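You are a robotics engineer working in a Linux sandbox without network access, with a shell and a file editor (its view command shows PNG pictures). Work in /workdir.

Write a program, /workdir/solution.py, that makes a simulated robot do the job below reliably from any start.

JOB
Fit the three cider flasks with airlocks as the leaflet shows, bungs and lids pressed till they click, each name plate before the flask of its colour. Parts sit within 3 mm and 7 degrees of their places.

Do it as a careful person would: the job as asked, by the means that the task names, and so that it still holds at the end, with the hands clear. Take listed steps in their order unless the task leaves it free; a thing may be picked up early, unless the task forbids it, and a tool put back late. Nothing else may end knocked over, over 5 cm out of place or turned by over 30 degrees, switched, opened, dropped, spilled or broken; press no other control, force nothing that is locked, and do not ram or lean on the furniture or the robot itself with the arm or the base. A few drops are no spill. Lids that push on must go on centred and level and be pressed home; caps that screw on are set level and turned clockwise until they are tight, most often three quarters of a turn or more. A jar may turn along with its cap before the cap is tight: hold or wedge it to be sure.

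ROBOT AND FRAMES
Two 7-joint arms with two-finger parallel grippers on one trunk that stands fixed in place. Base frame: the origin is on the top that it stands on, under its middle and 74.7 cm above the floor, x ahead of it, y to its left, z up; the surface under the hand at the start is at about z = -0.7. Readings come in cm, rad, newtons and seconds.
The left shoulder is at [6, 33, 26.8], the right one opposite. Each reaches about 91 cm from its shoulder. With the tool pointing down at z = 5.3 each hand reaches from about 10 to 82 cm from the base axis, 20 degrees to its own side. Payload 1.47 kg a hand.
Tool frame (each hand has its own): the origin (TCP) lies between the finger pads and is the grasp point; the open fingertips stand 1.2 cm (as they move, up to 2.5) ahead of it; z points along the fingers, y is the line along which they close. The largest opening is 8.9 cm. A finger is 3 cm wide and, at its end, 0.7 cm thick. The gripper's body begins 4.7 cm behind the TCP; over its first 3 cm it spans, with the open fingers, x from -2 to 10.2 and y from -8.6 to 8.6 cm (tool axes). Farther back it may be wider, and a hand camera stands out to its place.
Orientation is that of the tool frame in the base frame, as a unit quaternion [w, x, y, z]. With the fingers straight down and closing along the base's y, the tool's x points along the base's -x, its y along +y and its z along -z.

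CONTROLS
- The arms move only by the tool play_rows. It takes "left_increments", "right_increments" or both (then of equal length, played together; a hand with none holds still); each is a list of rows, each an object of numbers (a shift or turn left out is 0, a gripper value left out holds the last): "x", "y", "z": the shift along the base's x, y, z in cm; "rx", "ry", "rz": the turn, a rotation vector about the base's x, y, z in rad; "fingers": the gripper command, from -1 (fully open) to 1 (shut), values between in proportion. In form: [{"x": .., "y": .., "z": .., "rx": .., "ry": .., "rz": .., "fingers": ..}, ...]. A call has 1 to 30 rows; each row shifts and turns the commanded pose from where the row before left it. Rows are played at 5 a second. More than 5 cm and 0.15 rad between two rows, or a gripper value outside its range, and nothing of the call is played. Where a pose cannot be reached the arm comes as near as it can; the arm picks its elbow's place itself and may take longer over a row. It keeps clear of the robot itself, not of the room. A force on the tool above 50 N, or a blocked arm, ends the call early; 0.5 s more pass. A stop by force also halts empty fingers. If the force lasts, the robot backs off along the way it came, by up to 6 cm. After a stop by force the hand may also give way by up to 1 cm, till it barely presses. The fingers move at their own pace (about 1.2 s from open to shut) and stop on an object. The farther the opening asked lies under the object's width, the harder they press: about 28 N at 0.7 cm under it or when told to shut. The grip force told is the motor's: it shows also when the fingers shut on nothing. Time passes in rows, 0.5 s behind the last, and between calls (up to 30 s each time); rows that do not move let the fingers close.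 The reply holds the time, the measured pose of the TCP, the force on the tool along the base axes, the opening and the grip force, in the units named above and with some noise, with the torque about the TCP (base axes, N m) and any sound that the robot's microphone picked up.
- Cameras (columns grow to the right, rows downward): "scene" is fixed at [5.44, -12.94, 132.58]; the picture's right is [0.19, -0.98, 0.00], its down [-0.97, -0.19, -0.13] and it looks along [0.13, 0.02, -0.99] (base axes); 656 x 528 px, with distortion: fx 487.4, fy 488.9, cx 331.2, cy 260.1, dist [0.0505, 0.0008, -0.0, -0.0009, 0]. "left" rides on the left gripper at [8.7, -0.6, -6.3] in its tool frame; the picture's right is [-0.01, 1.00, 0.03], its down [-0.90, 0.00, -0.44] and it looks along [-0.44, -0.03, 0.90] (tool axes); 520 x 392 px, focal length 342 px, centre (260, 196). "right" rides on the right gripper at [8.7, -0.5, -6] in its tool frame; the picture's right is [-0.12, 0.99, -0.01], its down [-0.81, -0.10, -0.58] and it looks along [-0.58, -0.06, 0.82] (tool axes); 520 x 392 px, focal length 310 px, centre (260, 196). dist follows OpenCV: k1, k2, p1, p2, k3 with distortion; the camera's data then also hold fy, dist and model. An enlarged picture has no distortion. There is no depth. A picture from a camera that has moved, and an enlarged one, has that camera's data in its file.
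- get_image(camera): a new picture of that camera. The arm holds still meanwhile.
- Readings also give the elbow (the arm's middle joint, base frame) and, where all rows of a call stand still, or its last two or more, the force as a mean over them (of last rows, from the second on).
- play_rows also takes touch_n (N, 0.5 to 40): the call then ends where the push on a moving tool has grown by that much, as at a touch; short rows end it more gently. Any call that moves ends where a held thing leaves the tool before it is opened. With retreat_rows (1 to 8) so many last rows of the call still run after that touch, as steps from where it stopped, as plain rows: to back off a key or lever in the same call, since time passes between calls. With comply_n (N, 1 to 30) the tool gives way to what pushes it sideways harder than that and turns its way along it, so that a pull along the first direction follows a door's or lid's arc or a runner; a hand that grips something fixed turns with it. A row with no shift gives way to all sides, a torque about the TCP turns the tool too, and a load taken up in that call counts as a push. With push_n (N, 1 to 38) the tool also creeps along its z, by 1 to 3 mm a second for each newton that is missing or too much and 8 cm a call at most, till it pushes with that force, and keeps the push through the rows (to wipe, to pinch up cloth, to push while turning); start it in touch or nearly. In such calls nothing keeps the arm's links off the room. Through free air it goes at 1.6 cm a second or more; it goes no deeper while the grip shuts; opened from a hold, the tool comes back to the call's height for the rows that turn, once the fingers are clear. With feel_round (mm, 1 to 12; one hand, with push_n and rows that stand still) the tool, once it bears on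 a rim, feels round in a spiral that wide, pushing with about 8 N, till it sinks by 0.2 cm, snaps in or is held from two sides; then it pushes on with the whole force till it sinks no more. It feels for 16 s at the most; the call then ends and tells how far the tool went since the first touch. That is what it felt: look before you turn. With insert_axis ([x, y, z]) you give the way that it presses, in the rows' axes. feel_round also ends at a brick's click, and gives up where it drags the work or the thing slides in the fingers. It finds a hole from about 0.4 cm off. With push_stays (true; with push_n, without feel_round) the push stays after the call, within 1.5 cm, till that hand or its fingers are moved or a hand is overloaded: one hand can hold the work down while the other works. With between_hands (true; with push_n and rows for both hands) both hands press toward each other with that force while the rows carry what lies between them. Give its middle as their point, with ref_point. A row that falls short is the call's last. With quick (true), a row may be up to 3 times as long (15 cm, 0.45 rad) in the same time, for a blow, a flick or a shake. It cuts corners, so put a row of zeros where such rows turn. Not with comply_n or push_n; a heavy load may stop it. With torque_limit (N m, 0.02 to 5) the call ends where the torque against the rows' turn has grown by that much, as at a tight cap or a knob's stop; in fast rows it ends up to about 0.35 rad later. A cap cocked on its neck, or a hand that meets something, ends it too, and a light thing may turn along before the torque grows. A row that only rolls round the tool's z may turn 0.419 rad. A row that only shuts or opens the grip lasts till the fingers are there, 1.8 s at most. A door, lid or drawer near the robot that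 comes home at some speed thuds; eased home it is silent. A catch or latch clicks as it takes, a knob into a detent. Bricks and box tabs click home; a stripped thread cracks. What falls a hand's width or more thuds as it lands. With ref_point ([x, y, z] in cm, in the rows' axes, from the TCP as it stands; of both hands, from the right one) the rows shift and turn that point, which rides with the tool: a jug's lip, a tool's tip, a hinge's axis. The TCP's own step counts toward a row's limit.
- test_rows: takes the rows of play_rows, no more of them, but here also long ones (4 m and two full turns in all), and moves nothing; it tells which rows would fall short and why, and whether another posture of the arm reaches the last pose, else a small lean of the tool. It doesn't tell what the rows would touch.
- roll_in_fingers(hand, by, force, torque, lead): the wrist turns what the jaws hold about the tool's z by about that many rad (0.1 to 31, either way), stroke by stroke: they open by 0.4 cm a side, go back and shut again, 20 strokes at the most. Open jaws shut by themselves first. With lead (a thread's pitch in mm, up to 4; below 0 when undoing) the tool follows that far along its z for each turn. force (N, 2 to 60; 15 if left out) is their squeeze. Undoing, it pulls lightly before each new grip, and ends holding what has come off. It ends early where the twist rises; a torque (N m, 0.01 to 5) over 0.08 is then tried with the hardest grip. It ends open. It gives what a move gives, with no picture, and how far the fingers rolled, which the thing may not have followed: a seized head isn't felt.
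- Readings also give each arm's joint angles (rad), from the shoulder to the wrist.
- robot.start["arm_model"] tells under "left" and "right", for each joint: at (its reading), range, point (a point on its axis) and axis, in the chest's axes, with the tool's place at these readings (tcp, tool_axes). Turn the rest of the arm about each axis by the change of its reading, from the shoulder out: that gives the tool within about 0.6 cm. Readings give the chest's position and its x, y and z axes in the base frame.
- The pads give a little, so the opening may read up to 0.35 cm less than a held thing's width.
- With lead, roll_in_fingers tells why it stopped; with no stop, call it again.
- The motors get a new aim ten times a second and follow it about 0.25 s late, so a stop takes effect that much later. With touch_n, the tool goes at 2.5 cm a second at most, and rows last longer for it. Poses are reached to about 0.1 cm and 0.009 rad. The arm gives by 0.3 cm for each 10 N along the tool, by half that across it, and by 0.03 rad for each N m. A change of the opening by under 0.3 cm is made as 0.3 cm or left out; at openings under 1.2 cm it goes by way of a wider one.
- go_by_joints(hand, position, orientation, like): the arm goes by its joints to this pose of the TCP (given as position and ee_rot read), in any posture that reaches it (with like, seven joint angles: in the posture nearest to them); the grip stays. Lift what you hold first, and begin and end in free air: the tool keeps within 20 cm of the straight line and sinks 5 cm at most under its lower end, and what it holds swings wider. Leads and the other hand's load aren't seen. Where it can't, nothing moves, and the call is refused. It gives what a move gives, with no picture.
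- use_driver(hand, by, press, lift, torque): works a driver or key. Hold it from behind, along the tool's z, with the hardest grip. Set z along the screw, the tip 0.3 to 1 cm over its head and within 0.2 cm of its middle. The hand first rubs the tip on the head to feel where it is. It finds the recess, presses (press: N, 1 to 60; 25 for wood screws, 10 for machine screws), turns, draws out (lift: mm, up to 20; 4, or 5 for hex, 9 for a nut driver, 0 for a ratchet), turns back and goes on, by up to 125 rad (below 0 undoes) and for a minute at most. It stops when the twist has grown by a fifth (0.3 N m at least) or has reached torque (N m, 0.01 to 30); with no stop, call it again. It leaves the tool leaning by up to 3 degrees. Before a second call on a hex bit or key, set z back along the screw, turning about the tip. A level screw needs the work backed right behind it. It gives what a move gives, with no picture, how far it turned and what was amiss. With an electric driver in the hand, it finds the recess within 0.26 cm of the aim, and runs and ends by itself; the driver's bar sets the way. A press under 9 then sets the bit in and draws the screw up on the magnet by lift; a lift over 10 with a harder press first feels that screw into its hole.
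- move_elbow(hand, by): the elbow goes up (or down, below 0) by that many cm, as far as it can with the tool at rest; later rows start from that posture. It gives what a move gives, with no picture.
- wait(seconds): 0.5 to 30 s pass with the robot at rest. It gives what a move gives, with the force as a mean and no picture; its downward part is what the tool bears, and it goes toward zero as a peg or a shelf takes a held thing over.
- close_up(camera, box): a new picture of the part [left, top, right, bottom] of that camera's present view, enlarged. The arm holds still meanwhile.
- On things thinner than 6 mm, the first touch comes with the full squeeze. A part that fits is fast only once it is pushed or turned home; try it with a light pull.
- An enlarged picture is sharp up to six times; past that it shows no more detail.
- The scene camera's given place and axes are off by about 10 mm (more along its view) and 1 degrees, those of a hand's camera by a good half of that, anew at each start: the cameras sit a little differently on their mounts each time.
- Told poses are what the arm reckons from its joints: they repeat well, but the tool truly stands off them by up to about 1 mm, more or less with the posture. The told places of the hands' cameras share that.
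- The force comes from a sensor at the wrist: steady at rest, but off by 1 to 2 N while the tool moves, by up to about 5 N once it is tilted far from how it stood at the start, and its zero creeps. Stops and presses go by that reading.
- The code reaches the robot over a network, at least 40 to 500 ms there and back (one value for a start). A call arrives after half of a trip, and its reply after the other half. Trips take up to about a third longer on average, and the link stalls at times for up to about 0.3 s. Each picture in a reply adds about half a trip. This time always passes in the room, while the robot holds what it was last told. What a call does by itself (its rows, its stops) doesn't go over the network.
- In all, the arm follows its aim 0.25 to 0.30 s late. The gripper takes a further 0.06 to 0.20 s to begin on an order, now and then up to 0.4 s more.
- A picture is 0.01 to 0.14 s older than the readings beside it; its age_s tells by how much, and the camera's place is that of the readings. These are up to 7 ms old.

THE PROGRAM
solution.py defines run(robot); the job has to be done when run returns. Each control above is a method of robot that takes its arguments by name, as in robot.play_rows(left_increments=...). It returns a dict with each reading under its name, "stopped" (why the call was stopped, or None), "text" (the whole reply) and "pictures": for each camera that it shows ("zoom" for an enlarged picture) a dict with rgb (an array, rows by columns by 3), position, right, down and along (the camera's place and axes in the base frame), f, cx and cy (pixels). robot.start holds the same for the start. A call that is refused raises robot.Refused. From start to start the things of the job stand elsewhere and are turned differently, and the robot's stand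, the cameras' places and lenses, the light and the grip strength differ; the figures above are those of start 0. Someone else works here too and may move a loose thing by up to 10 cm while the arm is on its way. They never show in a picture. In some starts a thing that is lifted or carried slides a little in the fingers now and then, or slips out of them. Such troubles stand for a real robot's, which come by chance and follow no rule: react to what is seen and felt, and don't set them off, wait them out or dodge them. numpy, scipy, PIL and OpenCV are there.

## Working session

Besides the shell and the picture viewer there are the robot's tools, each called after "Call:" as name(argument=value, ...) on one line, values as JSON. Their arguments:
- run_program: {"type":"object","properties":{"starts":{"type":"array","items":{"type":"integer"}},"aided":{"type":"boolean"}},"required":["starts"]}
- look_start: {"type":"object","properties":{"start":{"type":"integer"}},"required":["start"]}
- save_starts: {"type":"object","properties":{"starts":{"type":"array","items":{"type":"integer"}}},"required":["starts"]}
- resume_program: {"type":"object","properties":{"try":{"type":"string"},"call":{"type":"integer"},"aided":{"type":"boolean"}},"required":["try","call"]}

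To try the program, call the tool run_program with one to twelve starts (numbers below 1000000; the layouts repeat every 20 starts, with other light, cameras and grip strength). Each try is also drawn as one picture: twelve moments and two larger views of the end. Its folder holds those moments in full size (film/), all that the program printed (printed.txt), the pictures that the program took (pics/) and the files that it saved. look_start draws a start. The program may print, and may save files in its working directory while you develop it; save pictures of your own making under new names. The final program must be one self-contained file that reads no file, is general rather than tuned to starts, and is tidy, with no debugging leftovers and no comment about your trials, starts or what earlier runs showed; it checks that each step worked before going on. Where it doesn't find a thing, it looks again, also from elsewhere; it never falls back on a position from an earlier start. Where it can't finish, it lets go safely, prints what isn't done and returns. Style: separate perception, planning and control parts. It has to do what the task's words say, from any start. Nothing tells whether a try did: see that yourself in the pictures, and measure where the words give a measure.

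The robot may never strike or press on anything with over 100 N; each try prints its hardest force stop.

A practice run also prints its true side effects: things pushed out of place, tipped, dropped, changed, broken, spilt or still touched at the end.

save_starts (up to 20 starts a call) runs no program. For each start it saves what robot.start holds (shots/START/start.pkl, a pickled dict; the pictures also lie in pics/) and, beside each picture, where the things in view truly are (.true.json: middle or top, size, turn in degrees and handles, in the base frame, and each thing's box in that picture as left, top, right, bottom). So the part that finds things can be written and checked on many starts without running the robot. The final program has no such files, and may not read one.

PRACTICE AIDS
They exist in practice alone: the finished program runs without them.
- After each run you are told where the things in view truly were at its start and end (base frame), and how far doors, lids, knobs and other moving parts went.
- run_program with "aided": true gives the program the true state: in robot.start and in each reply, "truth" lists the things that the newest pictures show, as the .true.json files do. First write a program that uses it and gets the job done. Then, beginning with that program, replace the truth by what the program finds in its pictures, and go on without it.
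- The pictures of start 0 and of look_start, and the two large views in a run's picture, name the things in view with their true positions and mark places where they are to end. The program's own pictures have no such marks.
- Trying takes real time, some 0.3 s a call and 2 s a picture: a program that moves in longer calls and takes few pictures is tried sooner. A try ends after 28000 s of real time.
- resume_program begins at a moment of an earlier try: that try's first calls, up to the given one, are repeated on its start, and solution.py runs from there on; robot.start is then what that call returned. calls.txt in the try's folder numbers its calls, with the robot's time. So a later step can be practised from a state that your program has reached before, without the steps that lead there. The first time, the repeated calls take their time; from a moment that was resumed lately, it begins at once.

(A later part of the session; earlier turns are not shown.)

```bash
cd /workdir && cat src/27_parts.py src/28_near.py
```

```text
# ======================================================================================
# Perception: finding the parts
# ======================================================================================

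LEAST_LIKENESS = 0.2
GOOD_LIKENESS = 0.38
SURE_LIKENESS = 0.52


def on_bench(view, world):
    """The pixels that show the bench, or something on it that is not known yet."""
    rays = view.rays
    spots = view.eye + rays * ((world.table + 1 - view.eye[2]) / np.minimum(rays[..., 2:], -0.05))
    inside = world.over_bench(spots)
    return inside & view.uncovered([thing for thing in world.screens() if thing.shape is not BLOCK])


def colour_chances(view, world):
    """For each kind, the chance that a pixel has its colour and not that of the wood or of anything else."""
    def odds(tint, spread):
        return np.exp(-0.5 * length((tints - np.float32(tint)) / np.float32(spread)) ** 2)

    if view.chances is None:
        tints, bench = view.tints, on_bench(view, world)
        wood = np.median(tints[bench] if bench.mean() > 0.02 else tints.reshape(-1, 3), axis=0)
        against = odds(wood, (0.07, 0.1, 0.45)) + 0.02
        view.chances = {kind: 1 - against / (against + odds(kind.tint + wood * Z, kind.tint_spread)) for kind in KINDS}
    return view.chances


def likeness(part, views, world):
    """How well the views agree with a part's edges and colour, from 0 to 1."""
    inside, beside = [[0.0]], [[0.0]]
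    for view in views:
        chances, seen = colour_chances(view, world)[part.shape], view.uncovered([])
        rim = int(view.zoom(part)) + 2
        inside.append(chances[seen & view.silhouette([part])])
        beside.append(chances[seen & view.silhouette([part], rim) & ~view.silhouette([part], 1)])
    colour = np.concatenate(inside).mean() * ramp(np.concatenate(beside).mean(), 1.1, 0.3)
    return support(part, views, world.things()) * np.sqrt(colour)


def likely_spots(kind, views, masks, world):
    """Places over the bench where the views show a patch of a kind's colour."""
    frame, cells = shifted(MAP_CORNER + (world.table + 0.6 * kind.height) * Z), tuple(2 * MAP_SIZE)
    patches, weights = [], []
    for view, mask in zip(views, masks):
        plan = view.seen_from_above(colour_chances(view, world)[kind] * mask, frame, cells, 0.5)
        patches.append(np.maximum(cv2.GaussianBlur(plan, (0, 0), 3.0) - 1.5 * cv2.blur(plan, (25, 25)), 0))
        weights.append(view.seen_from_above(mask, frame, cells, 0.5))
    scores = mean_of_views(patches, weights) + 0.3 * np.max(patches, axis=0) - 0.04
    return [carried(frame, (column / 2, row / 2, 0)) for row, column in peaks_of(scores, 12, 9)]


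def attitudes(kind):
    """The ways in which a part can rest, in groups that differ in tilt; the upright ones come first."""
    if not kind.is_round:
        return [turned(Z, full_circle(9) / 2), turned(Z, full_circle(3) / 4) @ turned(X, -np.pi / 2)]
    return [turned(Z, full_circle(10 if tilt % 180 else 1)) @ turned(X, -np.radians(tilt)) for tilt in (0, *kind.tilts)]


def best_views(thing, views, world, share=0.6):
    """The three sharpest views that show a good share of a thing."""
    views = sorted(views, key=lambda view: -view.zoom(thing))
    showing = (view for view in views
               if view.shows(thing.corners).any() and share_shown(thing, [view], world.things()) > share)
    return list(itertools.islice(showing, 3))


def accounts(kind, spot, views, world):
    """For each tilt at which a part can rest, the one that best fits the views near a spot, and its likeness."""
    def put(attitude):
        in_block = not kind.is_round and attitude[2, 2] > 0.5
        part = resting(kind, world.rack.scale, attitude, world.table + in_block * BLOCK_FLOOR)
        return replace(part, pose=shifted(spot * (1, 1, 0)) @ part.pose)

    views = best_views(put(np.eye(4)), views, world)
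    for group in attitudes(kind) if views else ():
        free = sliding(0.9, 0.2 if len(group) > 1 else 0.0)
        part, _ = best_fit([put(attitude) for attitude in group], views, world.things(), free)
        if share_shown(part, views, world.things()) > 0.5:
            yield part if kind.is_round or is_upright(part) else name_upright(part, views), likeness(part, views, world)


def part_at(kind, spot, views, world):
    """The part of a kind that the views show near a spot, and its likeness. In doubt it stands upright."""
    best, score = None, 0.0
    for part, like in accounts(kind, spot, views, world):
        if like > (1.3 if best and is_upright(best) else 1.0) * score:
            best, score = part, like
        if score > SURE_LIKENESS:
            break
    return best, score


def explained(part, others, views):
    """Whether most of what the views show of a part is accounted for by others."""
    bodies = [view.silhouette([part]) for view in views]
    shared = sum((body & view.silhouette(others)).sum() for body, view in zip(bodies, views))
    return shared >= 0.45 * np.sum(bodies)


def find_parts(kinds, views, world):
    """The parts of some kinds that the views show besides the known ones, each with its likeness, the surest first."""
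    masks = [on_bench(view, world) for view in views]
    found, kept = {}, {}
    for kind in sorted(kinds, key=lambda kind: (not kind.is_round, kind is CUP)):
        for spot in likely_spots(kind, views, masks, world):
            if not any(like > SURE_LIKENESS and length(part.middle - spot) < 2.5 for part, like in found.items()):
                part, like = part_at(kind, spot, views, world)
                if like > LEAST_LIKENESS:
                    found[part] = like
    for part in sorted(found, key=found.get, reverse=True):
        if not explained(part, [*kept, *world.parts(*KINDS)], best_views(part, views, world, 0.4)):
            kept[part] = found[part]
    return kept


def furniture_guesses(shape, views, world):
    """Poses in which the leaflet, the block or the rest might stand."""
    size, screens = world.rack.scale, world.screens()
    if shape is BLOCK:
        return [Thing(BLOCK, shifted((world.table - plate.pose[2, 3]) * Z) @ plate.pose @ shifted(slot * size * X), size)
                for plate in world.parts(*PLATES) if is_upright(plate) for slot in BLOCK_SLOTS]
    masks = [view.uncovered(screens) for view in views]
    if shape is LEAFLET:
        model = resting(LEAFLET, 1.0, world.rack.pose, world.table)
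        guesses = outline_matches(model, views, masks, np.radians(np.arange(-30, 31, 3)))
    else:
        models = [resting(REST, size, turned(X, roll), world.table) for roll in (0, np.pi / 2)]
        guesses = itertools.chain(*zip(*(outline_matches(model, views, masks) for model in models)))
    return [guess for guess in guesses if world.over_bench(0.7 * guess.corners + 0.3 * guess.middle).all()][:10]


def find_furniture(shape, views, world):
    """The best match for the leaflet, the block or the rest, with its likeness; a single sight counts less."""
    found = {}
    for guess in furniture_guesses(shape, views, world):
        if seen := best_views(guess, views, world, 0.3 if shape is LEAFLET else 0.5):
            thing, score = best_fit([guess], seen, world.screens(), sliding(1.2, 0.05, 0.1, 0.04 * (shape is LEAFLET)), 1.5)
            if all(other.distance(thing.corners).min() > -1 and thing.distance(other.corners).min() > -1 for other in world.screens()):
                found[thing] = score * (0.7 if shape is LEAFLET or len(seen) == 1 else 1.0)
    return dict(sorted(found.items(), key=lambda pair: -pair[1])[:1])


def name_upright(plate, views):
    """A lying plate, turned about its middle so that its name reads the right way up."""
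    face = np.mgrid[-1.9:2:0.1, 0:1, -1.9:2:0.1].reshape(3, -1).T
    ink = np.zeros(len(face))
    for view in views:
        points = plate.to_world(face + plate.shape.middle) + 0.4 * Z
        colours = sampled(view.rgb, view.project(points)[None])[0]
        ink += length(colours - np.median(colours, axis=0))
    spins = turned(Y, full_circle(4))
    heights = face @ spins[:, :3, 2].T + plate.shape.middle[2]
    spin = spins[np.argmax(ink @ ramp(np.abs(heights - NAME_HEIGHT), 0.9, 0.3))]
    middle = plate.scale * plate.shape.middle
    return replace(plate, pose=plate.pose @ shifted(middle) @ spin @ shifted(-middle))


def take_stock(world, views):
    """Adds to the world what the views surely show. Returns the doubtful things, the likeliest first."""
    found = {}
    for shapes in ([LEAFLET], KINDS, [BLOCK], [REST]):
        if wanted := [shape for shape in shapes if world.missing(shape)]:
            found |= find_parts(wanted, views, world) if shapes is KINDS else find_furniture(*wanted, views, world)
            world.admit([thing for thing, like in found.items() if like > GOOD_LIKENESS])
    return [thing for thing in sorted(found, key=found.get, reverse=True) if found[thing] <= GOOD_LIKENESS]


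# ======================================================================================
# Perception: close looks
# ======================================================================================


def follow_up(world, view, wanted):
    """Corrects a wanted part and the things near it by a fresh view, and forgets those that are gone."""
    for thing in sorted(world.loose, key=view.zoom, reverse=True):
        needed = 0.25 if thing is wanted else 0.7
        if view.zoom(thing) > 10 and share_shown(thing, [view], world.screens()) > needed:
            is_part = thing.shape in KINDS
            can_turn = not (is_part and thing.shape.is_round and abs(thing.pose[2, 2]) > 0.8)
            seen, score = best_fit([thing], [view], world.screens(), sliding(0.4, 0.25 / thing.radius * can_turn, 0.1))
            score = likeness(seen, [view], world) if is_part else score
            if thing is wanted and score < SURE_LIKENESS:
                seen, score = max([(seen, 1.15 * score), *accounts(thing.shape, seen.middle, [view], world)],
                                  key=lambda pair: pair[1])
            if score < LEAST_LIKENESS:
                world.lose(thing)
            elif is_part:
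                thing.pose = seen.pose


def find_held(part, view):
    """A part in the fingers, which may have slid or swung from where it was taken.

    One view tells little along its line of sight, so the simplest account that fits is preferred.
    """
    x, y, z = view.tool[:3, :3].T
    across = unit(np.cross(y, part.middle - view.eye))
    steady, score = best_fit([part], [view], (), freedom([0.15 * across, 0.1 * y], 0.002 * np.eye(3)))
    slid, slid_score = best_fit([part], [view], (), freedom([0.6 * x, 0.1 * y, 0.6 * z], 0.002 * np.eye(3)))
    swung, swung_score = best_fit([part, slid], [view], (), freedom([0.6 * x, 0.1 * y, 0.6 * z], [0.2 * y]))
    if swung_score > 1.2 * max(score, slid_score):
        return swung
    return slid if slid_score > 1.2 * score or abs((steady.middle - part.middle) @ across) > 0.2 else steady


def assembly(world):
    """The rack and what has been fitted to it, as one thing."""
    solids, marks = list(RACK.solids), list(RACK.marks)
    for (kind, flask) in world.fitted:
        frame = shifted((FLASK_XS[flask], *kind.seat))
        solids += [replace(solid, frame=frame @ solid.frame, spacing=solid.spacing * (kind is not BELL)) for solid in kind.solids]
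        marks += [carried_edges(frame, mark) for mark in kind.marks if kind is not BELL]
    return replace(world.rack, shape=Shape("assembly", solids, marks))


def find_seated(seat, view, world):
    """The part that a view shows at or next to a seat, or None."""
    offset = rack_offset(view, world, [seat])
    part, _ = best_fit([replace(seat, pose=offset @ seat.pose)], [view], world.screens(), sliding(0.25))
    return replace(part, pose=inverse(offset) @ part.pose) if likeness(part, [view], world) > LEAST_LIKENESS else None


def rack_offset(view, world, screens):
    """The motion that takes the rack from where it is thought to be to where a view shows it."""
    whole = assembly(world)
    return fit(whole, [view], screens, freedom(0.2 * np.eye(3), 0.004 * np.eye(3))).pose @ inverse(whole.pose)
```

```bash
cd /workdir && cat src/30_planning.py
```

```text
# ======================================================================================
# Planning: free space and the ways through it
# ======================================================================================

CRUISE_LEVEL = 31.0  # over the table; nothing on it is taller, and all long moves stay above it
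CRUISE_SLACK = 0.3  # how far from their limits the joints stay in long moves
WORK_SLACK = 0.12
LOOK_BACK = 9.5  # how far the hand stands off to see past its fingers
HAND_MARGIN = 0.25
LINK_MARGIN = 1.5
SELF_MARGIN = 2.5  # the robot stops an arm that comes nearer to itself
FAR = 5.0  # clearances are not told apart beyond this


def gaps(spheres, others):
    """The least distance between two sets of spheres, for each of many pairs of sets."""
    here, there = spheres[..., :3], others[..., :3]
    squares = (length(here) ** 2)[..., None] + (length(there) ** 2)[..., None, :]
    apart = np.sqrt(np.maximum(squares - 2 * here @ np.swapaxes(there, -1, -2), 0))
    return (apart - spheres[..., 3:] - others[..., None, :, 3]).min(axis=(-1, -2))


def lookout(arm, heading, pitch):
    """A high, compact posture, turned inward by heading, its camera tipped outward by pitch."""
    shoulder, elbow = -0.1, 1.0
    wrist = np.pi - shoulder - elbow - np.radians(pitch) + np.arcsin(arm.mount[0, 2])
    return np.array([np.radians(heading), shoulder, 0, elbow, 0, wrist, 0])


@dataclass(eq=False)
class Visit:
    """A way down from cruise level: by a pose to look from, and one straight above the goal."""

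    arm: Arm
    entry_posture: np.ndarray
    goal_posture: np.ndarray
    entry: np.ndarray
    look: np.ndarray
    above: np.ndarray
    goal: np.ndarray
    cost: float

    def moved(self, motion):
        return replace(self, look=motion @ self.look, above=motion @ self.above, goal=motion @ self.goal)


class Space:
    """The room that one arm has, with its fingers at one or more openings and perhaps a load."""

    def __init__(self, world, arm, other_arm, openings, load=None, ignore=()):
        self.arm, self.table, self.things = arm, world.table, world.things(but=ignore)
        self.hand = np.vstack([hand_spheres(opening, arm.mount) for opening in np.atleast_1d(openings)])
        self.load = np.pad(load.corners, ((0, 0), (0, 1))) if load else np.empty((0, 4))
        self.load = self.load[::1 + len(self.load) // 30]
        self.robot = np.vstack([MAST - (0, 0, 0, SELF_MARGIN - LINK_MARGIN), other_arm])
        self.things += [Thing(ARM_GUARD, thing.pose) for thing in self.things if thing.shape is ARM_FOOT]

    def from_things(self, spheres):
        centres, radii = spheres[..., :3].reshape(-1, 3), spheres[..., 3].ravel()
        clear = np.full(len(centres), FAR)
        for thing in self.things:
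            near = np.flatnonzero(length(centres - thing.middle) < thing.radius + radii + FAR)
            if len(near):
                clear[near] = np.minimum(clear[near], thing.distance(centres[near]) - radii[near])
        return clear.reshape(spheres.shape[:-1]).min(axis=-1, initial=FAR)

    def height(self, spheres):
        return (spheres[..., 2] - spheres[..., 3]).min(axis=-1) - self.table

    def hand_room(self, tools):
        """The clearance that the hand has to spare at each tool pose."""
        hand = carried_spheres(tools, self.hand)
        return np.minimum(self.from_things(hand) - HAND_MARGIN, FAR * self.height(hand))

    def laden_hand(self, tools):
        return carried_spheres(tools, np.vstack([self.hand, self.load]))

    def laden_room(self, tools):
        return self.from_things(self.laden_hand(tools)) - HAND_MARGIN

    def arm_room(self, postures):
        """The clearance that the links have to spare, and the whole arm from the robot itself."""
        links, hand = self.arm.link_spheres(postures), self.laden_hand(self.arm.tool_at(postures))
        joints = np.concatenate([[joint] * len(row) for joint, row in LINKS])
        moving = links[:, joints > 0]
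        own = np.min([gaps(hand, links[:, joints < 5]), gaps(links[:, joints > 3], links[:, joints < 2]),
                      gaps(hand, self.robot), gaps(moving, self.robot)], axis=0)
        return np.minimum(own - SELF_MARGIN, np.minimum(self.from_things(moving), self.height(moving)) - LINK_MARGIN)

    def cruise_room(self, postures):
        """As arm_room, for a hand and forearm that also have to stay above the cruise level."""
        forearm = self.arm.link_spheres(postures)[:, -11:]
        outer = np.concatenate([self.laden_hand(self.arm.tool_at(postures)), forearm], axis=1)
        return np.min([self.arm_room(postures) - 1.0, self.from_things(outer) - LINK_MARGIN,
                       self.height(outer) - CRUISE_LEVEL], axis=0)

    def effort(self, postures, start):
        """How awkward each posture is, and how far from a start."""
        travel = np.abs(postures - start) @ (0.25, 0.15, 0.25, 0.1, 0.2, 0.1, 0.08)
        twist = 0.3 * np.abs(postures[:, [2, 4]]).sum(axis=1) + 3 * ramp(postures[:, 1], -0.7, -1.4)
        strain = ramp(self.arm.slack(postures), 0.7, 0.0) + 2 * ramp(postures[:, 3], 1.0, 0.4)
        return travel + twist + strain + sum(4 * ramp(length(postures - bad), 0.9, 0.3) for bad in self.arm.shunned)

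    def stand_offs(self, tools, distance):
        """For each tool pose, one farther back along the fingers, swerving if need be, and the room on the way."""
        backs, room = tools.copy(), np.full(len(tools), -FAR)
        for swerve in (0, 0.3 * Y, -0.3 * Y, 0.4 * X, -0.4 * X):
            tight = np.flatnonzero(room < 0.5)
            if len(tight):
                ends = tools[tight] @ shifted(distance * (swerve - Z))
                gained = self.laden_room(np.linspace(tools[tight], ends, 6)[1:]).min(axis=0)
                better = gained > room[tight] + 0.1
                backs[tight[better]], room[tight[better]] = ends[better], gained[better]
        return backs, room

    def visit(self, tools, lift, start):
        """The easiest visit to any of some tool poses, or None."""
        tools = tools[self.hand_room(tools) > 0]
        if not len(tools):
            return None
        aboves = shifted(lift * Z) @ tools
        looks, room = self.stand_offs(aboves, LOOK_BACK - lift)
        room = np.minimum(room, self.hand_room(np.linspace(tools, aboves, 3)).min(axis=0))
        free = np.flatnonzero(room > 0)
        postures, index = self.arm.solve(tools[free], swivels=16)
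        index = free[index]
        costs = self.effort(postures, start) + ramp(room, 1.0, 0.0)[index]
        order = np.argsort(costs)[:150]
        order = order[(self.arm.slack(postures[order]) > WORK_SLACK) & (self.arm_room(postures[order]) > 0)]
        for _ in range(min(len(order), 6)):
            best, which = order[0], index[order[0]]
            way_out = self.way_out(postures[best], tools[which], aboves[which], looks[which])
            if way_out:
                entry, posture = way_out
                cost = (costs[best] + self.effort(posture[None], start)[0]) / 2
                return Visit(self.arm, posture, postures[best], entry, looks[which], aboves[which], tools[which], cost)
            order = order[length(postures[order] - postures[best]) > 0.5]
            if not len(order):
                break
        return None

    def followed(self, posture, poses):
        """The posture at the end of a row of tool poses, if the arm has room all along it."""
        postures = self.arm.follow(posture, poses)
        if postures is None or self.arm.slack(postures).min() < WORK_SLACK or self.arm_room(postures).min() < 0:
            return None
        return postures[-1] if np.abs(np.diff([posture, *postures], axis=0)).max() < 0.4 else None

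    def way_out(self, posture, goal, above, look):
        """A tool pose at cruise level that straight moves lead to from a goal, and the posture there."""
        posture = self.followed(posture, straight_line(goal, above, 3.0) + straight_line(above, look, 3.0))
        if posture is None:
            return None
        outward = unit((look[:3, 3] - self.arm.shoulder) * (1, 1, 0))
        rise = max(CRUISE_LEVEL + 1.0 - self.height(self.laden_hand(look)), 0.0)
        for out, aside in ((0, 0), (-10, 0), (12, 0), (-20, 0), (22, 0), (8, 20), (8, -20), (-8, 28), (-8, -28)):
            entry = shifted(out * outward + aside * np.cross(Z, outward) + rise * Z) @ look
            poses = np.array(straight_line(look, entry, 3.0))
            if self.laden_room(poses).min() > HAND_MARGIN:
                end = self.followed(posture, poses)
                if end is not None and self.cruises(end[None])[0]:
                    return entry, end
        return None

    def cruises(self, postures):
        """Whether each posture is fit to begin or end a long move."""
        easy = (self.arm.slack(postures) > CRUISE_SLACK) & (postures[:, 1] > -1.1) & (postures[:, 3] > 0.6)
        return easy & (self.cruise_room(postures) > 0)

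    def viewpoints(self, target, direction, distance, upward=np.zeros(3)):
        """Postures at cruise level, best first, from which the camera sees a target.

        They are near the wanted direction and distance, with the picture's top towards upward.
        """
        dome = [np.cos(lean) * Z + np.sin(lean) * level_direction(full_circle(10)) for lean in (0.2, 0.5, 0.8)]
        rays = np.vstack([unit(direction + 1e-3), *dome])
        eyes = target + distance * np.vstack([rays, 1.25 * rays])
        blocked = np.any([thing.hides(target, eyes) & (thing.distance(target[None]) > 1) for thing in self.things], 0)
        x, y, z = unit(target - eyes).T
        aimed = shifted(eyes) @ turned(Z, np.arctan2(y, x)) @ turned(Y, np.arccos(z))
        cameras = (aimed[:, None] @ turned(Z, full_circle(12))).reshape(-1, 4, 4)
        tools = cameras @ inverse(self.arm.mount)
        astray = 5 * length(rays - rays[0])
        costs = np.repeat(np.concatenate([astray, astray + 0.6]) + 3 * blocked, 12)
        costs += cameras[:, :3, 1] @ upward + 2 * ramp(tools[:, 2, 2], -0.7, 0.0)
        costs += 10 * (self.height(self.laden_hand(tools)) < CRUISE_LEVEL)
        postures, index = self.arm.solve(tools, swivels=8)
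        postures = postures[np.argsort(costs[index] + self.effort(postures, self.arm.posture))[:400]]
        postures = postures[self.cruises(postures)]
        eyes = (self.arm.tool_at(postures) @ self.arm.mount)[:, :3, 3]
        sights = np.insert(np.linspace(eyes, target, 12, axis=1)[:, 3:], 3, 4.0, axis=2)
        hidden = np.minimum(gaps(sights, self.arm.link_spheres(postures)), gaps(sights, self.robot)) < 0
        return postures[np.argsort(hidden, kind="stable")]

    def route(self, start, goal):
        """Postures from start to goal with free joint motions between them, or None."""
        needed = min(0.0, self.cruise_room(np.array([start, goal])).min() - 0.2)
        chance = np.random.default_rng(0)
        middle, tucked = (start + goal) / 2, lookout(self.arm, 0, -15)
        tucked[[0, 6]] = middle[[0, 6]]
        detours = [tucked + spread * chance.normal(size=7) for spread in np.linspace(0, 0.6, 40)]
        for vias in [[], [(middle + tucked) / 2]] + [[via] for via in detours if self.arm.slack(via) > CRUISE_SLACK]:
            legs = list(itertools.pairwise([start, *vias, goal]))
            sweeps = [np.linspace(a, b, 2 + int(np.abs(b - a).max() / 0.08)) for a, b in legs]
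            if all(self.cruise_room(sweep).min() >= needed for sweep in sweeps):
                return [stop for a, b in legs for stop in self.stops(a, b)]
        return None

    def stops(self, start, goal):
        """Cuts a joint motion into pieces in which the tool stays near the straight line."""
        shares = np.linspace(0, 1, 9)
        for count in range(1, 8):
            stops = np.linspace(start, goal, count + 1)
            track = self.arm.tool_at(np.linspace(stops[:-1], stops[1:], len(shares)))[..., :3, 3]
            chord = track[0] + shares[:, None, None] * (track[-1] - track[0])
            sag = np.minimum(track[0], track[-1])[:, 2] - track[..., 2]
            if length(track - chord).max() < 14 and sag.max() < 3:
                break
        return list(stops[1:])


def parking(world, arm):
    """The lookout that is turned as far outward as the wall allows."""
    postures = np.array([lookout(arm, heading, -15) for heading in range(50, -81, -10)])
    room = Space(world, arm, MAST, FULL_OPENING).cruise_room(postures)
    best = np.argmax(np.minimum(room, 0))
    return postures[best + np.cumprod(room[best + 1:] > 0).sum()]


def working_space(world, arms, arm, openings, **details):
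    """The room that an arm has while the other one is parked."""
    other = arms[arm is arms[0]]
    return Space(world, arm, other.spheres(other.parking), openings, **details)


# ======================================================================================
# Planning: grasps and transfers
# ======================================================================================

PICK_PLAY = 1.3  # how much wider than a part the fingers open to come down on it
PLACE_PLAY = 0.7  # and to leave it
LOWEST_GRIP = 0.3  # how near to the table they come


@dataclass(eq=False)
class Grasp:
    """A tool pose in the frame of a part, and the part's width there."""

    pose: np.ndarray
    width: float
    cost: float


@dataclass(eq=False)
class Transfer:
    """How one arm takes a part to its seat or, if there is none, to another place on the bench."""

    part: Thing
    grasp: Grasp
    pick: Visit
    place: Visit
    seat: Thing = None

    @property
    def cost(self):
        return self.grasp.cost + self.pick.cost + self.place.cost


def is_upright(part):
    return part.pose[2, 2] > 0.8


def fingertip_place(grip, scale, lean, reach):
    """Where in a part's xz plane the fingertips come, so that no corner of them is more than reach past its axis."""
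    x, z = PAD_WIDTH * (2 * lean / np.pi - 0.5) - grip.aside, grip.low * scale
    if reach < FAR:
        x = min(x, reach - PAD_WIDTH * np.cos(lean))
        z = max(z + min(x, 0) * np.tan(lean), LOWEST_GRIP)
    return np.array([x, 0, z]) + PAD_WIDTH / 2 * np.array([np.cos(lean), 0, np.sin(lean)])


def grasps(part):
    """Ways to hold a part, the tool leaning about the line along which it closes; the easiest come first.

    They come from the part's top, unless it stands on that.
    """
    kind, found = part.shape, []
    frame, grips, reaches, widest = np.eye(4), kind.grips, [FAR], kind.solids[0].corners
    if not is_upright(part):
        grips = [grip for grip in grips if grip.width > 0.95 * np.ptp(widest[:, 0])]
        reaches = [widest[:, 1].max() * part.scale - HAND_MARGIN]
    if part.pose[2, 2] < -0.5:
        frame = shifted(kind.height * part.scale * Z) @ turned(X, np.pi)
        grips = [Grip(grips[0].width, kind.height - widest[:, 2].max() + LOWEST_GRIP, np.pi / 2)]
    elif 0.6 < reaches[0] < FAR:
        reaches.append(0.6)
    tilts = np.radians(np.linspace(-90, 90, 13 if kind.is_round else 25))
    for grip, tilt, reach in itertools.product(grips, tilts, reaches):
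        lean, width = abs(tilt), grip.width * part.scale
        tip = fingertip_place(grip, part.scale, lean, reach) * (np.sign(tilt), 1, 1)
        pose = turned(Z, grip.spin) @ shifted(tip) @ turned(Y, np.pi - tilt) @ shifted(-fingertip(width) * Z)
        cost = 0.5 * lean + 1.2 * lean ** 2 + max(tilt, 0) + grip.cost + (reach < reaches[0])
        found.append(Grasp(frame @ pose, width, cost))
    return sorted(found, key=lambda grasp: grasp.cost)


def spun(part):
    """The poses that all put a part in the same place; in one of them its y is level."""
    if not part.shape.is_round:
        return part.pose @ turned(Z, full_circle(2))
    return part.pose @ turned(Z, np.arctan2(part.pose[2, 1], part.pose[2, 0]) + full_circle(24))


def nearest_spin(part, other):
    """Of the poses that put a part in the same place, the one nearest to the pose of another."""
    relative = inverse(part.pose) @ other.pose
    spin = np.arctan2(relative[1, 0] - relative[0, 1], relative[0, 0] + relative[1, 1])
    return part.pose @ turned(Z, spin if part.shape.is_round else np.pi * np.round(spin / np.pi))


class Planner:
    """Plans how one part is moved."""

    def __init__(self, world, arms, part):
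        self.world, self.arms, self.part = world, arms, part
        self.holds = [(arm, grasp) for grasp in grasps(part) for arm in arms]
        self.pick_here = cache(lambda arm, grasp: self.pick(arm, grasp, spun(part)))

    def visit(self, arm, grasp, poses, play, lift, start):
        load = replace(self.part, pose=inverse(grasp.pose))
        space = working_space(self.world, self.arms, arm, (grasp.width, grasp.width + play), load=load, ignore=[self.part])
        return space.visit(poses @ grasp.pose, lift, start)

    def pick(self, arm, grasp, poses):
        on_table = self.part.corners[:, 2].min() < self.world.table + 1 and self.part.shape.is_round
        return self.visit(arm, grasp, poses, PICK_PLAY, 0.8 + (0 if on_table else self.part.shape.depth), arm.posture)

    def place(self, arm, grasp, poses, start):
        return self.visit(arm, grasp, poses, PLACE_PLAY, self.part.shape.depth + 1.3, start)

    def transfer(self, poses):
        """The easiest way to take the part to any of some poses in one grasp, or None."""
        best = None
        for arm, grasp in self.holds:
            if best and grasp.cost + 1.0 > best.cost:
                break
            pick = self.pick_here(arm, grasp)
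            place = pick and self.place(arm, grasp, poses, pick.entry_posture)
            if place and (not best or grasp.cost + pick.cost + place.cost < best.cost):
                best = Transfer(self.part, grasp, pick, place)
        return best

    def to_seat(self, seat):
        transfer = self.transfer(shifted(seat.shape.let_go * Z) @ spun(seat))
        return transfer and replace(transfer, seat=seat)

    def seating_grasps(self, seat):
        """The easiest few arms and grasps with which the part could be put into a seat."""
        poses = shifted(seat.shape.let_go * Z) @ spun(seat)
        able = ((arm, grasp) for grasp in grasps(seat) for arm in self.arms if self.place(arm, grasp, poses, arm.posture))
        return list(itertools.islice(able, 3))

    def free_spots(self):
        """Roomy places on the bench within easy reach, the best first."""
        spots = self.world.bench_grid(4.0).reshape(-1, 3)
        room = np.min([thing.distance(spots) for thing in self.world.things(but=[self.part])] + [length(spots) - 10], axis=0)
        reaches = np.array([length((spots - arm.shoulder)[:, :2]) for arm in self.arms])
        awkward = ramp(reaches, 60, 85) + ramp(reaches, 35, 15)
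        costs = 3 * ramp(room, 14, 4) + awkward.mean(axis=0) + 2 * awkward.min(axis=0) + length(spots - self.world.rack.middle) / 60
        for _ in range(8):
            best = spots[np.argmin(costs + 100 * (room < 6))]
            costs[length(spots - best) < 12] = np.inf
            yield best

    def to_bench(self, attitude, onward):
        """A transfer that rests the part on the bench so that one of some arms and grasps can take it on, or None."""
        if not any(self.pick_here(arm, grasp) for arm, grasp in self.holds):
            return None
        rested = resting(self.part.shape, self.part.scale, attitude, 0.0)
        for spot in self.free_spots():
            poses = shifted(spot) @ turned(Z, full_circle(12)) @ rested.pose
            handy = [any(self.pick(arm, grasp, pose[None]) for arm, grasp in onward) for pose in poses]
            if any(handy) and (transfer := self.transfer(np.vstack([spun(replace(rested, pose=pose))[::2] for pose in poses[handy]]))):
                return transfer
        return None

    def towards(self, seat):
        """The first transfer on the part's way to a seat: it is stood up or, failing that, laid on its side."""
        kind, onward = seat.shape, self.seating_grasps(seat)
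        lying = resting(kind, seat.scale, turned(Y if kind.is_round else -X, np.radians(kind.tilts[0])), 0.0)
        righting = [grasp for grasp in grasps(lying) if 0.4 < -grasp.pose[2, 2] < 0.8]
        return onward and (self.to_bench(np.eye(4), onward)
                           or self.to_bench(lying.pose, list(itertools.product(self.arms, righting))))


def next_transfer(world, arms, seat):
    """What to move next so as to fill a seat: a part for it, straight or by way of the bench, or a part in its way."""
    def plans():
        yield from (Planner(world, arms, part).to_seat(seat) for part in parts)
        yield from (Planner(world, arms, part).towards(seat) for part in parts)
        for part, other in itertools.product(parts, world.parts(*AIRLOCK)):
            if other is not part and length(other.middle - [part.middle, seat.middle]).min() < 15:
                unhindered = Planner(replace(world, loose=[thing for thing in world.loose if thing is not other]), arms, part)
                if unhindered.to_seat(seat) or unhindered.towards(seat):
                    yield Planner(world, arms, other).to_bench(np.eye(4), [(arm, grasps(other)[0]) for arm in arms])

    parts = sorted(world.parts(seat.shape), key=lambda part: world.rack.to_local(part.middle)[0])
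    parts = [part for part in parts if length(part.middle - seat.middle) < 4] or parts
    return next(filter(None, plans()), None)
```

```bash
cd /workdir && cat src/40_control.py
```

```text
# ======================================================================================
# Control: the arms and their cameras
# ======================================================================================

TOUCH = 4.0  # the least force that is told from the sensor's noise


class Setback(Exception):
    """A step did not work out; what comes next depends on what is then seen."""


class Driver:
    """Moves one arm at a time, and keeps the other one out of its way."""

    def __init__(self, robot, world):
        self.robot, self.world = robot, world
        self.arms = [Arm(side, robot.start) for side in ("left", "right")]
        self.clicks = 0

    def other(self, arm):
        return self.arms[arm is self.arms[0]]

    def space(self, arm, opening, **details):
        return working_space(self.world, self.arms, arm, opening, **details)

    def call(self, control, **arguments):
        """Runs a control that moves, and takes in its readings."""
        try:
            reply = getattr(self.robot, control)(**arguments)
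        except self.robot.Refused as refusal:
            raise Setback(f"{control} was refused: {refusal}") from refusal
        self.clicks += any(sound in str(reply.get("heard")) for sound in ("snap", "click"))
        for arm in self.arms:
            arm.read(reply)
        for arm in self.arms:
            if arm.load and not arm.is_gripping:
                lost, arm.load = replace(arm.load, pose=arm.tool @ arm.load.pose), None
                self.world.lose(lost)
                raise Setback(f"the {lost.shape.name} has left the fingers")
        return reply

    def look(self, arm):
        picture = self.robot.get_image(camera=arm.side)["pictures"][arm.side]
        other = self.other(arm)
        return View(picture, arm, np.vstack([MAST, arm.link_spheres(arm.posture), other.spheres(other.posture)]))

    def play(self, arm, rows, **options):
        for first in range(0, len(rows), 30):
            reply = self.call("play_rows", **{f"{arm.side}_increments": rows[first:first + 30]}, **options)
            if reply["stopped"]:
                break
        return reply

    def set_fingers(self, arm, opening):
        self.play(arm, [{"fingers": float(np.clip(1 - 2 * opening / FULL_OPENING, -1, 1))}] * 2)

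    def move(self, arm, goal, stride=3.0, **options):
        """Takes the tool straight to a pose. Returns whether nothing stopped it."""
        poses = [arm.tool, *straight_line(arm.tool, goal, stride)]
        steps = [np.concatenate(difference(*pair)).tolist() for pair in itertools.pairwise(poses)]
        rows = [dict(zip(("x", "y", "z", "rx", "ry", "rz"), step)) for step in steps]
        return not self.play(arm, rows, **options)["stopped"]

    def reach(self, arm, goal, gently=False):
        """Takes the tool through free air to a pose, and notes the way back."""
        arm.way_back.append(arm.tool)
        for _ in range(3):
            unhindered = self.move(arm, goal, 0.5, touch_n=TOUCH) if gently else self.move(arm, goal)
            shift, turn = difference(arm.tool, goal)
            if length(shift) < 0.25 and length(turn) < 0.03:
                return
            if not unhindered:
                break
        arm.shunned.append(arm.posture)
        raise Setback(f"the {arm.side} hand is held up {length(shift):.1f} cm from its aim")

    def back_out(self, arm, keep=0):
        """Retraces the way by which the hand has come down, but for its first so many legs."""
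        for goal in arm.way_back[keep:][::-1]:
            if not self.move(arm, goal):
                raise Setback(f"the {arm.side} hand is held up on its way back")
            arm.way_back.pop()

    def sink(self, arm, goal, force):
        """Goes down through a pose until a force is met. Returns how far above the pose the tool ends."""
        self.move(arm, shifted(-(0.5 + 0.07 * force) * Z) @ goal, 0.25, touch_n=force)
        return arm.tool[2, 3] - goal[2, 3]

    def travel(self, arm, posture):
        """Takes an arm to a posture by its joints, at cruise level."""
        self.back_out(arm)
        other = self.other(arm)
        space = Space(self.world, arm, other.spheres(other.posture), arm.opening, arm.load)
        stops = space.route(arm.posture, posture)
        if stops is None:
            arm.shunned.append(posture)
            raise Setback(f"the {arm.side} arm has no free way")
        for stop in stops:
            tool = arm.tool_at(stop)
            x, y, z, w = Rotation.from_matrix(tool[:3, :3]).as_quat().tolist()
            reply = self.call("go_by_joints", hand=arm.side, position=tool[:3, 3].tolist(),
                              orientation=[w, x, y, z], like=stop.tolist())
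            if reply["stopped"]:
                raise Setback(reply["stopped"])

    def park(self, arm):
        if arm.way_back or np.abs(arm.posture - arm.parking).max() > 0.3:
            self.travel(arm, arm.parking)

    def bring(self, arm, posture):
        self.park(self.other(arm))
        self.travel(arm, posture)

    def enter(self, visit):
        self.bring(visit.arm, visit.entry_posture)
        self.reach(visit.arm, visit.look)


# ======================================================================================
# Control: looking round
# ======================================================================================

# Whence the rack is looked at: the bearing in its frame, the angle from the vertical, and the picture's top.
RACK_SIGHTS = np.radians([(0, 35, 90), (90, 40, 90), (180, 35, 90), (-90, 15, 0)])
MOST_LOOKS = 16  # in one search


class Scout:
    """Takes the pictures from which the world is known."""

    def __init__(self, driver):
        self.driver, self.world, self.arms = driver, driver.world, driver.arms

    def look_at(self, target, direction, distance, upward=np.zeros(3), arms=None):
        """A list with a view of a target by the handiest arm; it is empty if no arm can take one."""
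        for arm in arms or sorted(self.arms, key=lambda arm: abs(length((target - arm.shoulder)[:2]) - 35)):
            for posture in self.driver.space(arm, arm.opening).viewpoints(target, direction, distance, upward)[:9:8]:
                with suppress(Setback):
                    self.driver.bring(arm, posture)
                    return [self.driver.look(arm)]
        return []

    def locate_rack(self):
        """Looks out from high up until the rack is found. Returns the views."""
        headings, views = {arm: min(arm.heading, 25) for arm in self.arms}, []
        for turn, pitch in ((0, -12), (35, -12), (0, -30), (0, 10), (70, -12)):
            for arm in sorted(self.arms, key=lambda arm: -arm.tool[2, 3]):
                with suppress(Setback):
                    self.driver.bring(arm, lookout(arm, headings[arm] + turn, pitch))
                    arm.parking = arm.parking if turn else arm.posture
                    views.append(self.driver.look(arm))
            self.world.rack = views and find_rack(views, self.arms, self.world.fixtures)
            if self.world.rack:
                return views
        raise Setback("the rack is not to be seen")

    def study_rack(self, views, swerve):
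        """Adds views from all round the rack, and calibrates the cameras on it."""
        rack = self.world.rack
        for arm in sorted(self.arms, key=lambda arm: -length(arm.shoulder - rack.middle)):
            for bearing, slant, top in RACK_SIGHTS:
                direction = np.cos(slant) * Z + np.sin(slant) * level_direction(bearing + swerve)
                direction, upward = np.array([direction, level_direction(top)]) @ rack.pose[:3, :3].T
                views += self.look_at(rack.middle, direction, 46, upward, [arm])
        self.world.rack = calibrate(rack, views, self.world.fixtures[:-1])

    def survey(self):
        """Finds the rack and all that lies about. Returns the kind of name plate for each flask."""
        world = self.world
        world.fixtures = [Thing(ARM_FOOT, shifted(arm.shoulder * (1, 1, 0))) for arm in self.arms]
        world.fixtures.append(Thing(MAST_FOOT, np.eye(4)))
        views = self.locate_rack()
        world.fixtures.append(Thing(WALL, world.rack.pose))
        for arm in self.arms:
            arm.parking = parking(world, arm)
        for swerve in (0.0, 0.6, -0.6):
            self.study_rack(views, swerve)
            if plates := match_plates(views, world):
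                self.search(views, FURNITURE)
                return plates
        raise Setback("the colours of the flasks can't be told apart")

    def search(self, views, furniture=()):
        """Looks over the bench until all parts, and any furniture asked for, are found or no place is left."""
        def looks_at(thing):
            return sum(length(thing.middle - spot) < 6 for spot in tried)

        world, tried = self.world, []
        for count in range(MOST_LOOKS + 1):
            doubtful = take_stock(world, views) if views else []
            world.admit([thing for thing in doubtful if thing.shape in KINDS and looks_at(thing) > 1])
            wants_parts = any(map(world.missing, KINDS))
            if not (wants_parts or world.losses or any(map(world.missing, furniture))):
                break
            unsure = [thing.middle for thing in doubtful
                      if world.missing(thing.shape) and looks_at(thing) <= (thing.shape in KINDS)]
            if world.losses:
                target = world.losses.pop()
            else:
                unseen = least_seen(views, world, 2.5 if wants_parts else 1.0, tried)
                target = unsure[0] if unsure and (count % 3 < 2 or unseen is None) else unseen
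            if target is None or count == MOST_LOOKS:
                break
            tried.append(target)
            away = unit((target - world.rack.middle) * (1, 1, 0))
            views += self.look_at(target, Z + 0.2 * away + 0.3 * level_direction(2.4 * count), 46)
        world.admit(doubtful)


# ======================================================================================
# Control: moving the parts
# ======================================================================================

SEATING_PLAY = 0.35  # how far above its place a part may seem to stop and still be in it
BELL_PLAY = 0.2  # how far off the middle a part that nothing centres may be left
HELD_PRESS = 28.0  # with more than this, a part slides in the fingers


class Fitter:
    """Carries out one transfer."""

    def __init__(self, driver, transfer):
        self.driver, self.world, self.transfer = driver, driver.world, transfer
        self.arm, self.kind, self.width = transfer.pick.arm, transfer.part.shape, transfer.grasp.width
        self.origin = transfer.pick

    def part_at(self, visit):
        """The part as it stands when the hand is at the goal of a visit."""
        return replace(self.transfer.part, pose=visit.goal @ inverse(self.transfer.grasp.pose))

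    def has_room(self, visit, play):
        space = self.driver.space(self.arm, (self.width, self.width + play), ignore=[self.transfer.part])
        return space.hand_room(np.array([visit.above, visit.goal])).min() > -HAND_MARGIN

    def take_aim(self):
        """Looks at the part, and corrects the way to it."""
        part, planned = self.transfer.part, self.part_at(self.transfer.pick)
        follow_up(self.world, self.driver.look(self.arm), part)
        part.pose = nearest_spin(part, planned)
        self.origin = self.transfer.pick.moved(part.pose @ inverse(planned.pose))
        is_gone = part not in self.world.loose or length(part.corners - planned.corners).max() > 1.2
        if is_gone or part.pose[:3, 2] @ planned.pose[:3, 2] < 0.97 or not self.has_room(self.origin, PICK_PLAY):
            raise Setback(f"the {self.kind.name} does not lie as it was seen")

    def take(self):
        """Comes down on the part, with a last look just before the fingers pass it, and grips it."""
        driver, arm, part = self.driver, self.arm, self.transfer.part
        driver.back_out(arm)
        driver.set_fingers(arm, self.width + PICK_PLAY)
        driver.enter(self.origin)
        self.take_aim()
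        poses = np.array(straight_line(self.origin.look, self.origin.above, 0.5))
        driver.reach(arm, poses[part.distance(carried(poses, fingertip(arm.opening) * Z)) > 0.8][-1], gently=True)
        self.take_aim()
        driver.reach(arm, self.origin.above, gently=True)
        arm.way_back.pop()
        driver.reach(arm, self.origin.goal, gently=True)
        driver.set_fingers(arm, self.width - self.kind.squeeze)
        if not (arm.is_gripping and -0.8 < arm.opening - self.width < 0.45):
            driver.set_fingers(arm, self.width + PICK_PLAY)
            self.world.lose(part)
            raise Setback(f"the fingers have not closed on the {self.kind.name}")
        self.world.loose.remove(part)
        in_hand = inverse(arm.tool) @ part.pose
        arm.load = replace(part, pose=shifted(-replace(part, pose=in_hand).middle * Y) @ in_hand)

    def line_up(self, planned, at_rack):
        """Brings the held part over its place, as the camera sees both. Returns the corrected visit."""
        driver, arm = self.driver, self.arm
        for _ in range(3):
            view = driver.look(arm)
            held = find_held(replace(arm.load, pose=view.tool @ arm.load.pose), view)
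            arm.load = replace(held, pose=inverse(view.tool) @ held.pose)
            offset = rack_offset(view, self.world, [held]) if at_rack else np.eye(4)
            goal = offset @ self.part_at(planned).pose @ inverse(arm.load.pose)
            visit = planned.moved(goal @ inverse(planned.goal))
            visit.above = shifted(planned.above[:3, 3] - planned.goal[:3, 3]) @ goal
            if at_rack and not self.has_room(visit, PLACE_PLAY):
                raise Setback(f"the {self.kind.name} sits too far askew in the fingers")
            shift, turn = difference(arm.tool, visit.above)
            driver.move(arm, visit.above, 1.0)
            if length(shift) < 0.4 and length(turn) < 0.05:
                break
        return visit

    def let_go(self):
        self.arm.load = None
        self.driver.set_fingers(self.arm, max(self.width, self.arm.opening) + PLACE_PLAY)

    def set_down(self, planned):
        """Rests the part on the bench, or in the place from which it was taken."""
        driver, arm = self.driver, self.arm
        driver.enter(planned)
        driver.reach(arm, planned.above, gently=True)
        visit = self.line_up(planned, at_rack=False)
        arm.way_back.append(arm.tool)
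        for _ in range(3):
            if driver.sink(arm, visit.goal, TOUCH) < SEATING_PLAY:
                break
        self.let_go()
        self.world.loose.append(self.part_at(planned))

    def insert(self, goal):
        """Lowers the held part into its place, feeling for it if need be. Returns whether it is in."""
        driver, arm = self.driver, self.arm
        if self.kind.let_go:
            return driver.move(arm, goal, 0.4, touch_n=TOUCH) and driver.move(arm, goal)
        for force in (TOUCH, 2 * TOUCH):
            height = driver.sink(arm, goal, force)
            if not SEATING_PLAY < height < self.kind.depth + SEATING_PLAY:
                return height < SEATING_PLAY
        driver.play(arm, [{}] * 10, push_n=min(self.kind.press + 2, HELD_PRESS), feel_round=5, insert_axis=[0, 0, -1])
        return arm.tool[2, 3] - goal[2, 3] < max(SEATING_PLAY, 0.4 * self.kind.depth)

    def press_home(self, visit):
        """Presses on the part's top with the fingertips. Returns how far above its place it ends."""
        driver, arm, part = self.driver, self.arm, self.transfer.seat
        opening, tool = max(self.width - 1.3, 0.0), arm.tool
        corner = -PAD_WIDTH / 2 * np.clip(tool[2, 0] / 0.2, -1, 1)
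        tip = carried(tool, (corner, 0, fingertip(opening)))
        tip[2] = Thing(finger_shape(opening), tool).corners[:, 2].min()
        touching = shifted(part.to_world(self.kind.height * Z) - tip) @ tool
        driver.move(arm, shifted((touching[2, 3] + 1.2 - tool[2, 3]) * Z) @ tool, 1.0)
        arm.way_back[2:] = [arm.tool]
        driver.set_fingers(arm, opening)
        driver.move(arm, shifted(1.2 * Z) @ touching)
        arm.way_back.append(arm.tool)
        height = driver.sink(arm, touching, TOUCH)
        return driver.sink(arm, touching, self.kind.press) if height > -0.55 else height

    def seat(self):
        """Puts the part into its seat and checks that it is home; if not, it counts as loose or lost again."""
        driver, arm, seat = self.driver, self.arm, self.transfer.seat
        driver.enter(self.transfer.place)
        driver.reach(arm, self.transfer.place.above)
        clicks = driver.clicks
        for _ in range(3):
            driver.back_out(arm, keep=2)
            visit = self.line_up(self.transfer.place, at_rack=True)
            arm.way_back.append(arm.tool)
            if self.insert(visit.goal) or self.kind.clicks and driver.clicks > clicks:
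                break
        else:
            raise Setback(f"the {self.kind.name} does not go into its place")
        if self.kind.clicks and driver.clicks == clicks:
            driver.sink(arm, arm.tool, HELD_PRESS)
        self.let_go()
        if self.kind.clicks and driver.clicks > clicks:
            return
        self.world.loose.append(part := replace(seat))
        if self.kind.press:
            height = self.press_home(visit)
            found = replace(seat, pose=shifted(height * Z) @ seat.pose) if height > -0.55 else None
            is_home = driver.clicks > clicks if self.kind.clicks else height < SEATING_PLAY
        else:
            driver.back_out(arm, keep=1)
            found = find_seated(seat, driver.look(arm), self.world)
            is_home = found and length(found.middle - seat.middle) < BELL_PLAY
        if not found:
            self.world.lose(part)
            raise Setback(f"the {self.kind.name} is not where it was left")
        if not is_home:
            part.pose = found.pose
            raise Setback(f"the {self.kind.name} is not home")
        self.world.loose.remove(part)


# ======================================================================================
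# Control: the job
# ======================================================================================

FLASK_ORDER = (1, 0, 2)  # the middle flask is the hardest to get at once the others are fitted
ATTEMPTS = 8


class Job:
    """Works through the leaflet's steps."""

    def __init__(self, robot):
        self.world = World()
        self.driver = Driver(robot, self.world)
        self.scout = Scout(self.driver)

    def attempt(self, kind, flask):
        """Makes one transfer towards filling a seat. Returns False if there is none to be made."""
        world, driver = self.world, self.driver
        if world.losses or not world.parts(kind):
            self.scout.search([])
        transfer = next_transfer(world, driver.arms, world.seat(kind, flask))
        if not transfer:
            return False
        fitter = Fitter(driver, transfer)
        try:
            fitter.take()
            if transfer.seat:
                fitter.seat()
                world.fitted[kind, flask] = transfer.seat
            else:
                fitter.set_down(transfer.place)
            driver.back_out(fitter.arm)
        except Setback as setback:
            print(f"Setback: {setback}.")
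            self.recover(fitter)
        return True

    def recover(self, fitter):
        """Puts back what is still held, and lifts the hand clear."""
        for _ in range(3):
            with suppress(Setback):
                if fitter.arm.load:
                    fitter.set_down(fitter.origin)
                self.driver.back_out(fitter.arm)
                return
        raise Setback(f"the {fitter.arm.side} hand can't be got clear")

    def fill(self, kind, flask):
        for _ in range(ATTEMPTS):
            if (kind, flask) in self.world.fitted or not self.attempt(kind, flask):
                break

    def work(self):
        plates = self.scout.survey()
        for flask in FLASK_ORDER:
            self.fill(plates[flask], flask)
        for step, kind in enumerate(AIRLOCK):
            for flask in FLASK_ORDER:
                if step == 0 or (AIRLOCK[step - 1], flask) in self.world.fitted:
                    self.fill(kind, flask)

    def withdraw(self):
        for arm in self.driver.arms:
            with suppress(Setback):
                self.driver.park(arm)

    def report(self):
        undone = []
        for flask, where in enumerate(("left", "middle", "right")):
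            for name, kinds in [("name plate", PLATES)] + [(kind.name, [kind]) for kind in AIRLOCK]:
                if not any((kind, flask) in self.world.fitted for kind in kinds):
                    undone.append(f"the {name} of the {where} flask")
        print("Not done: " + ", ".join(undone) + "." if undone else "All three flasks are fitted.")


def run(robot):
    job = Job(robot)
    try:
        job.work()
    except Setback as setback:
        print(f"Giving up: {setback}.")
    job.withdraw()
    job.report()
```

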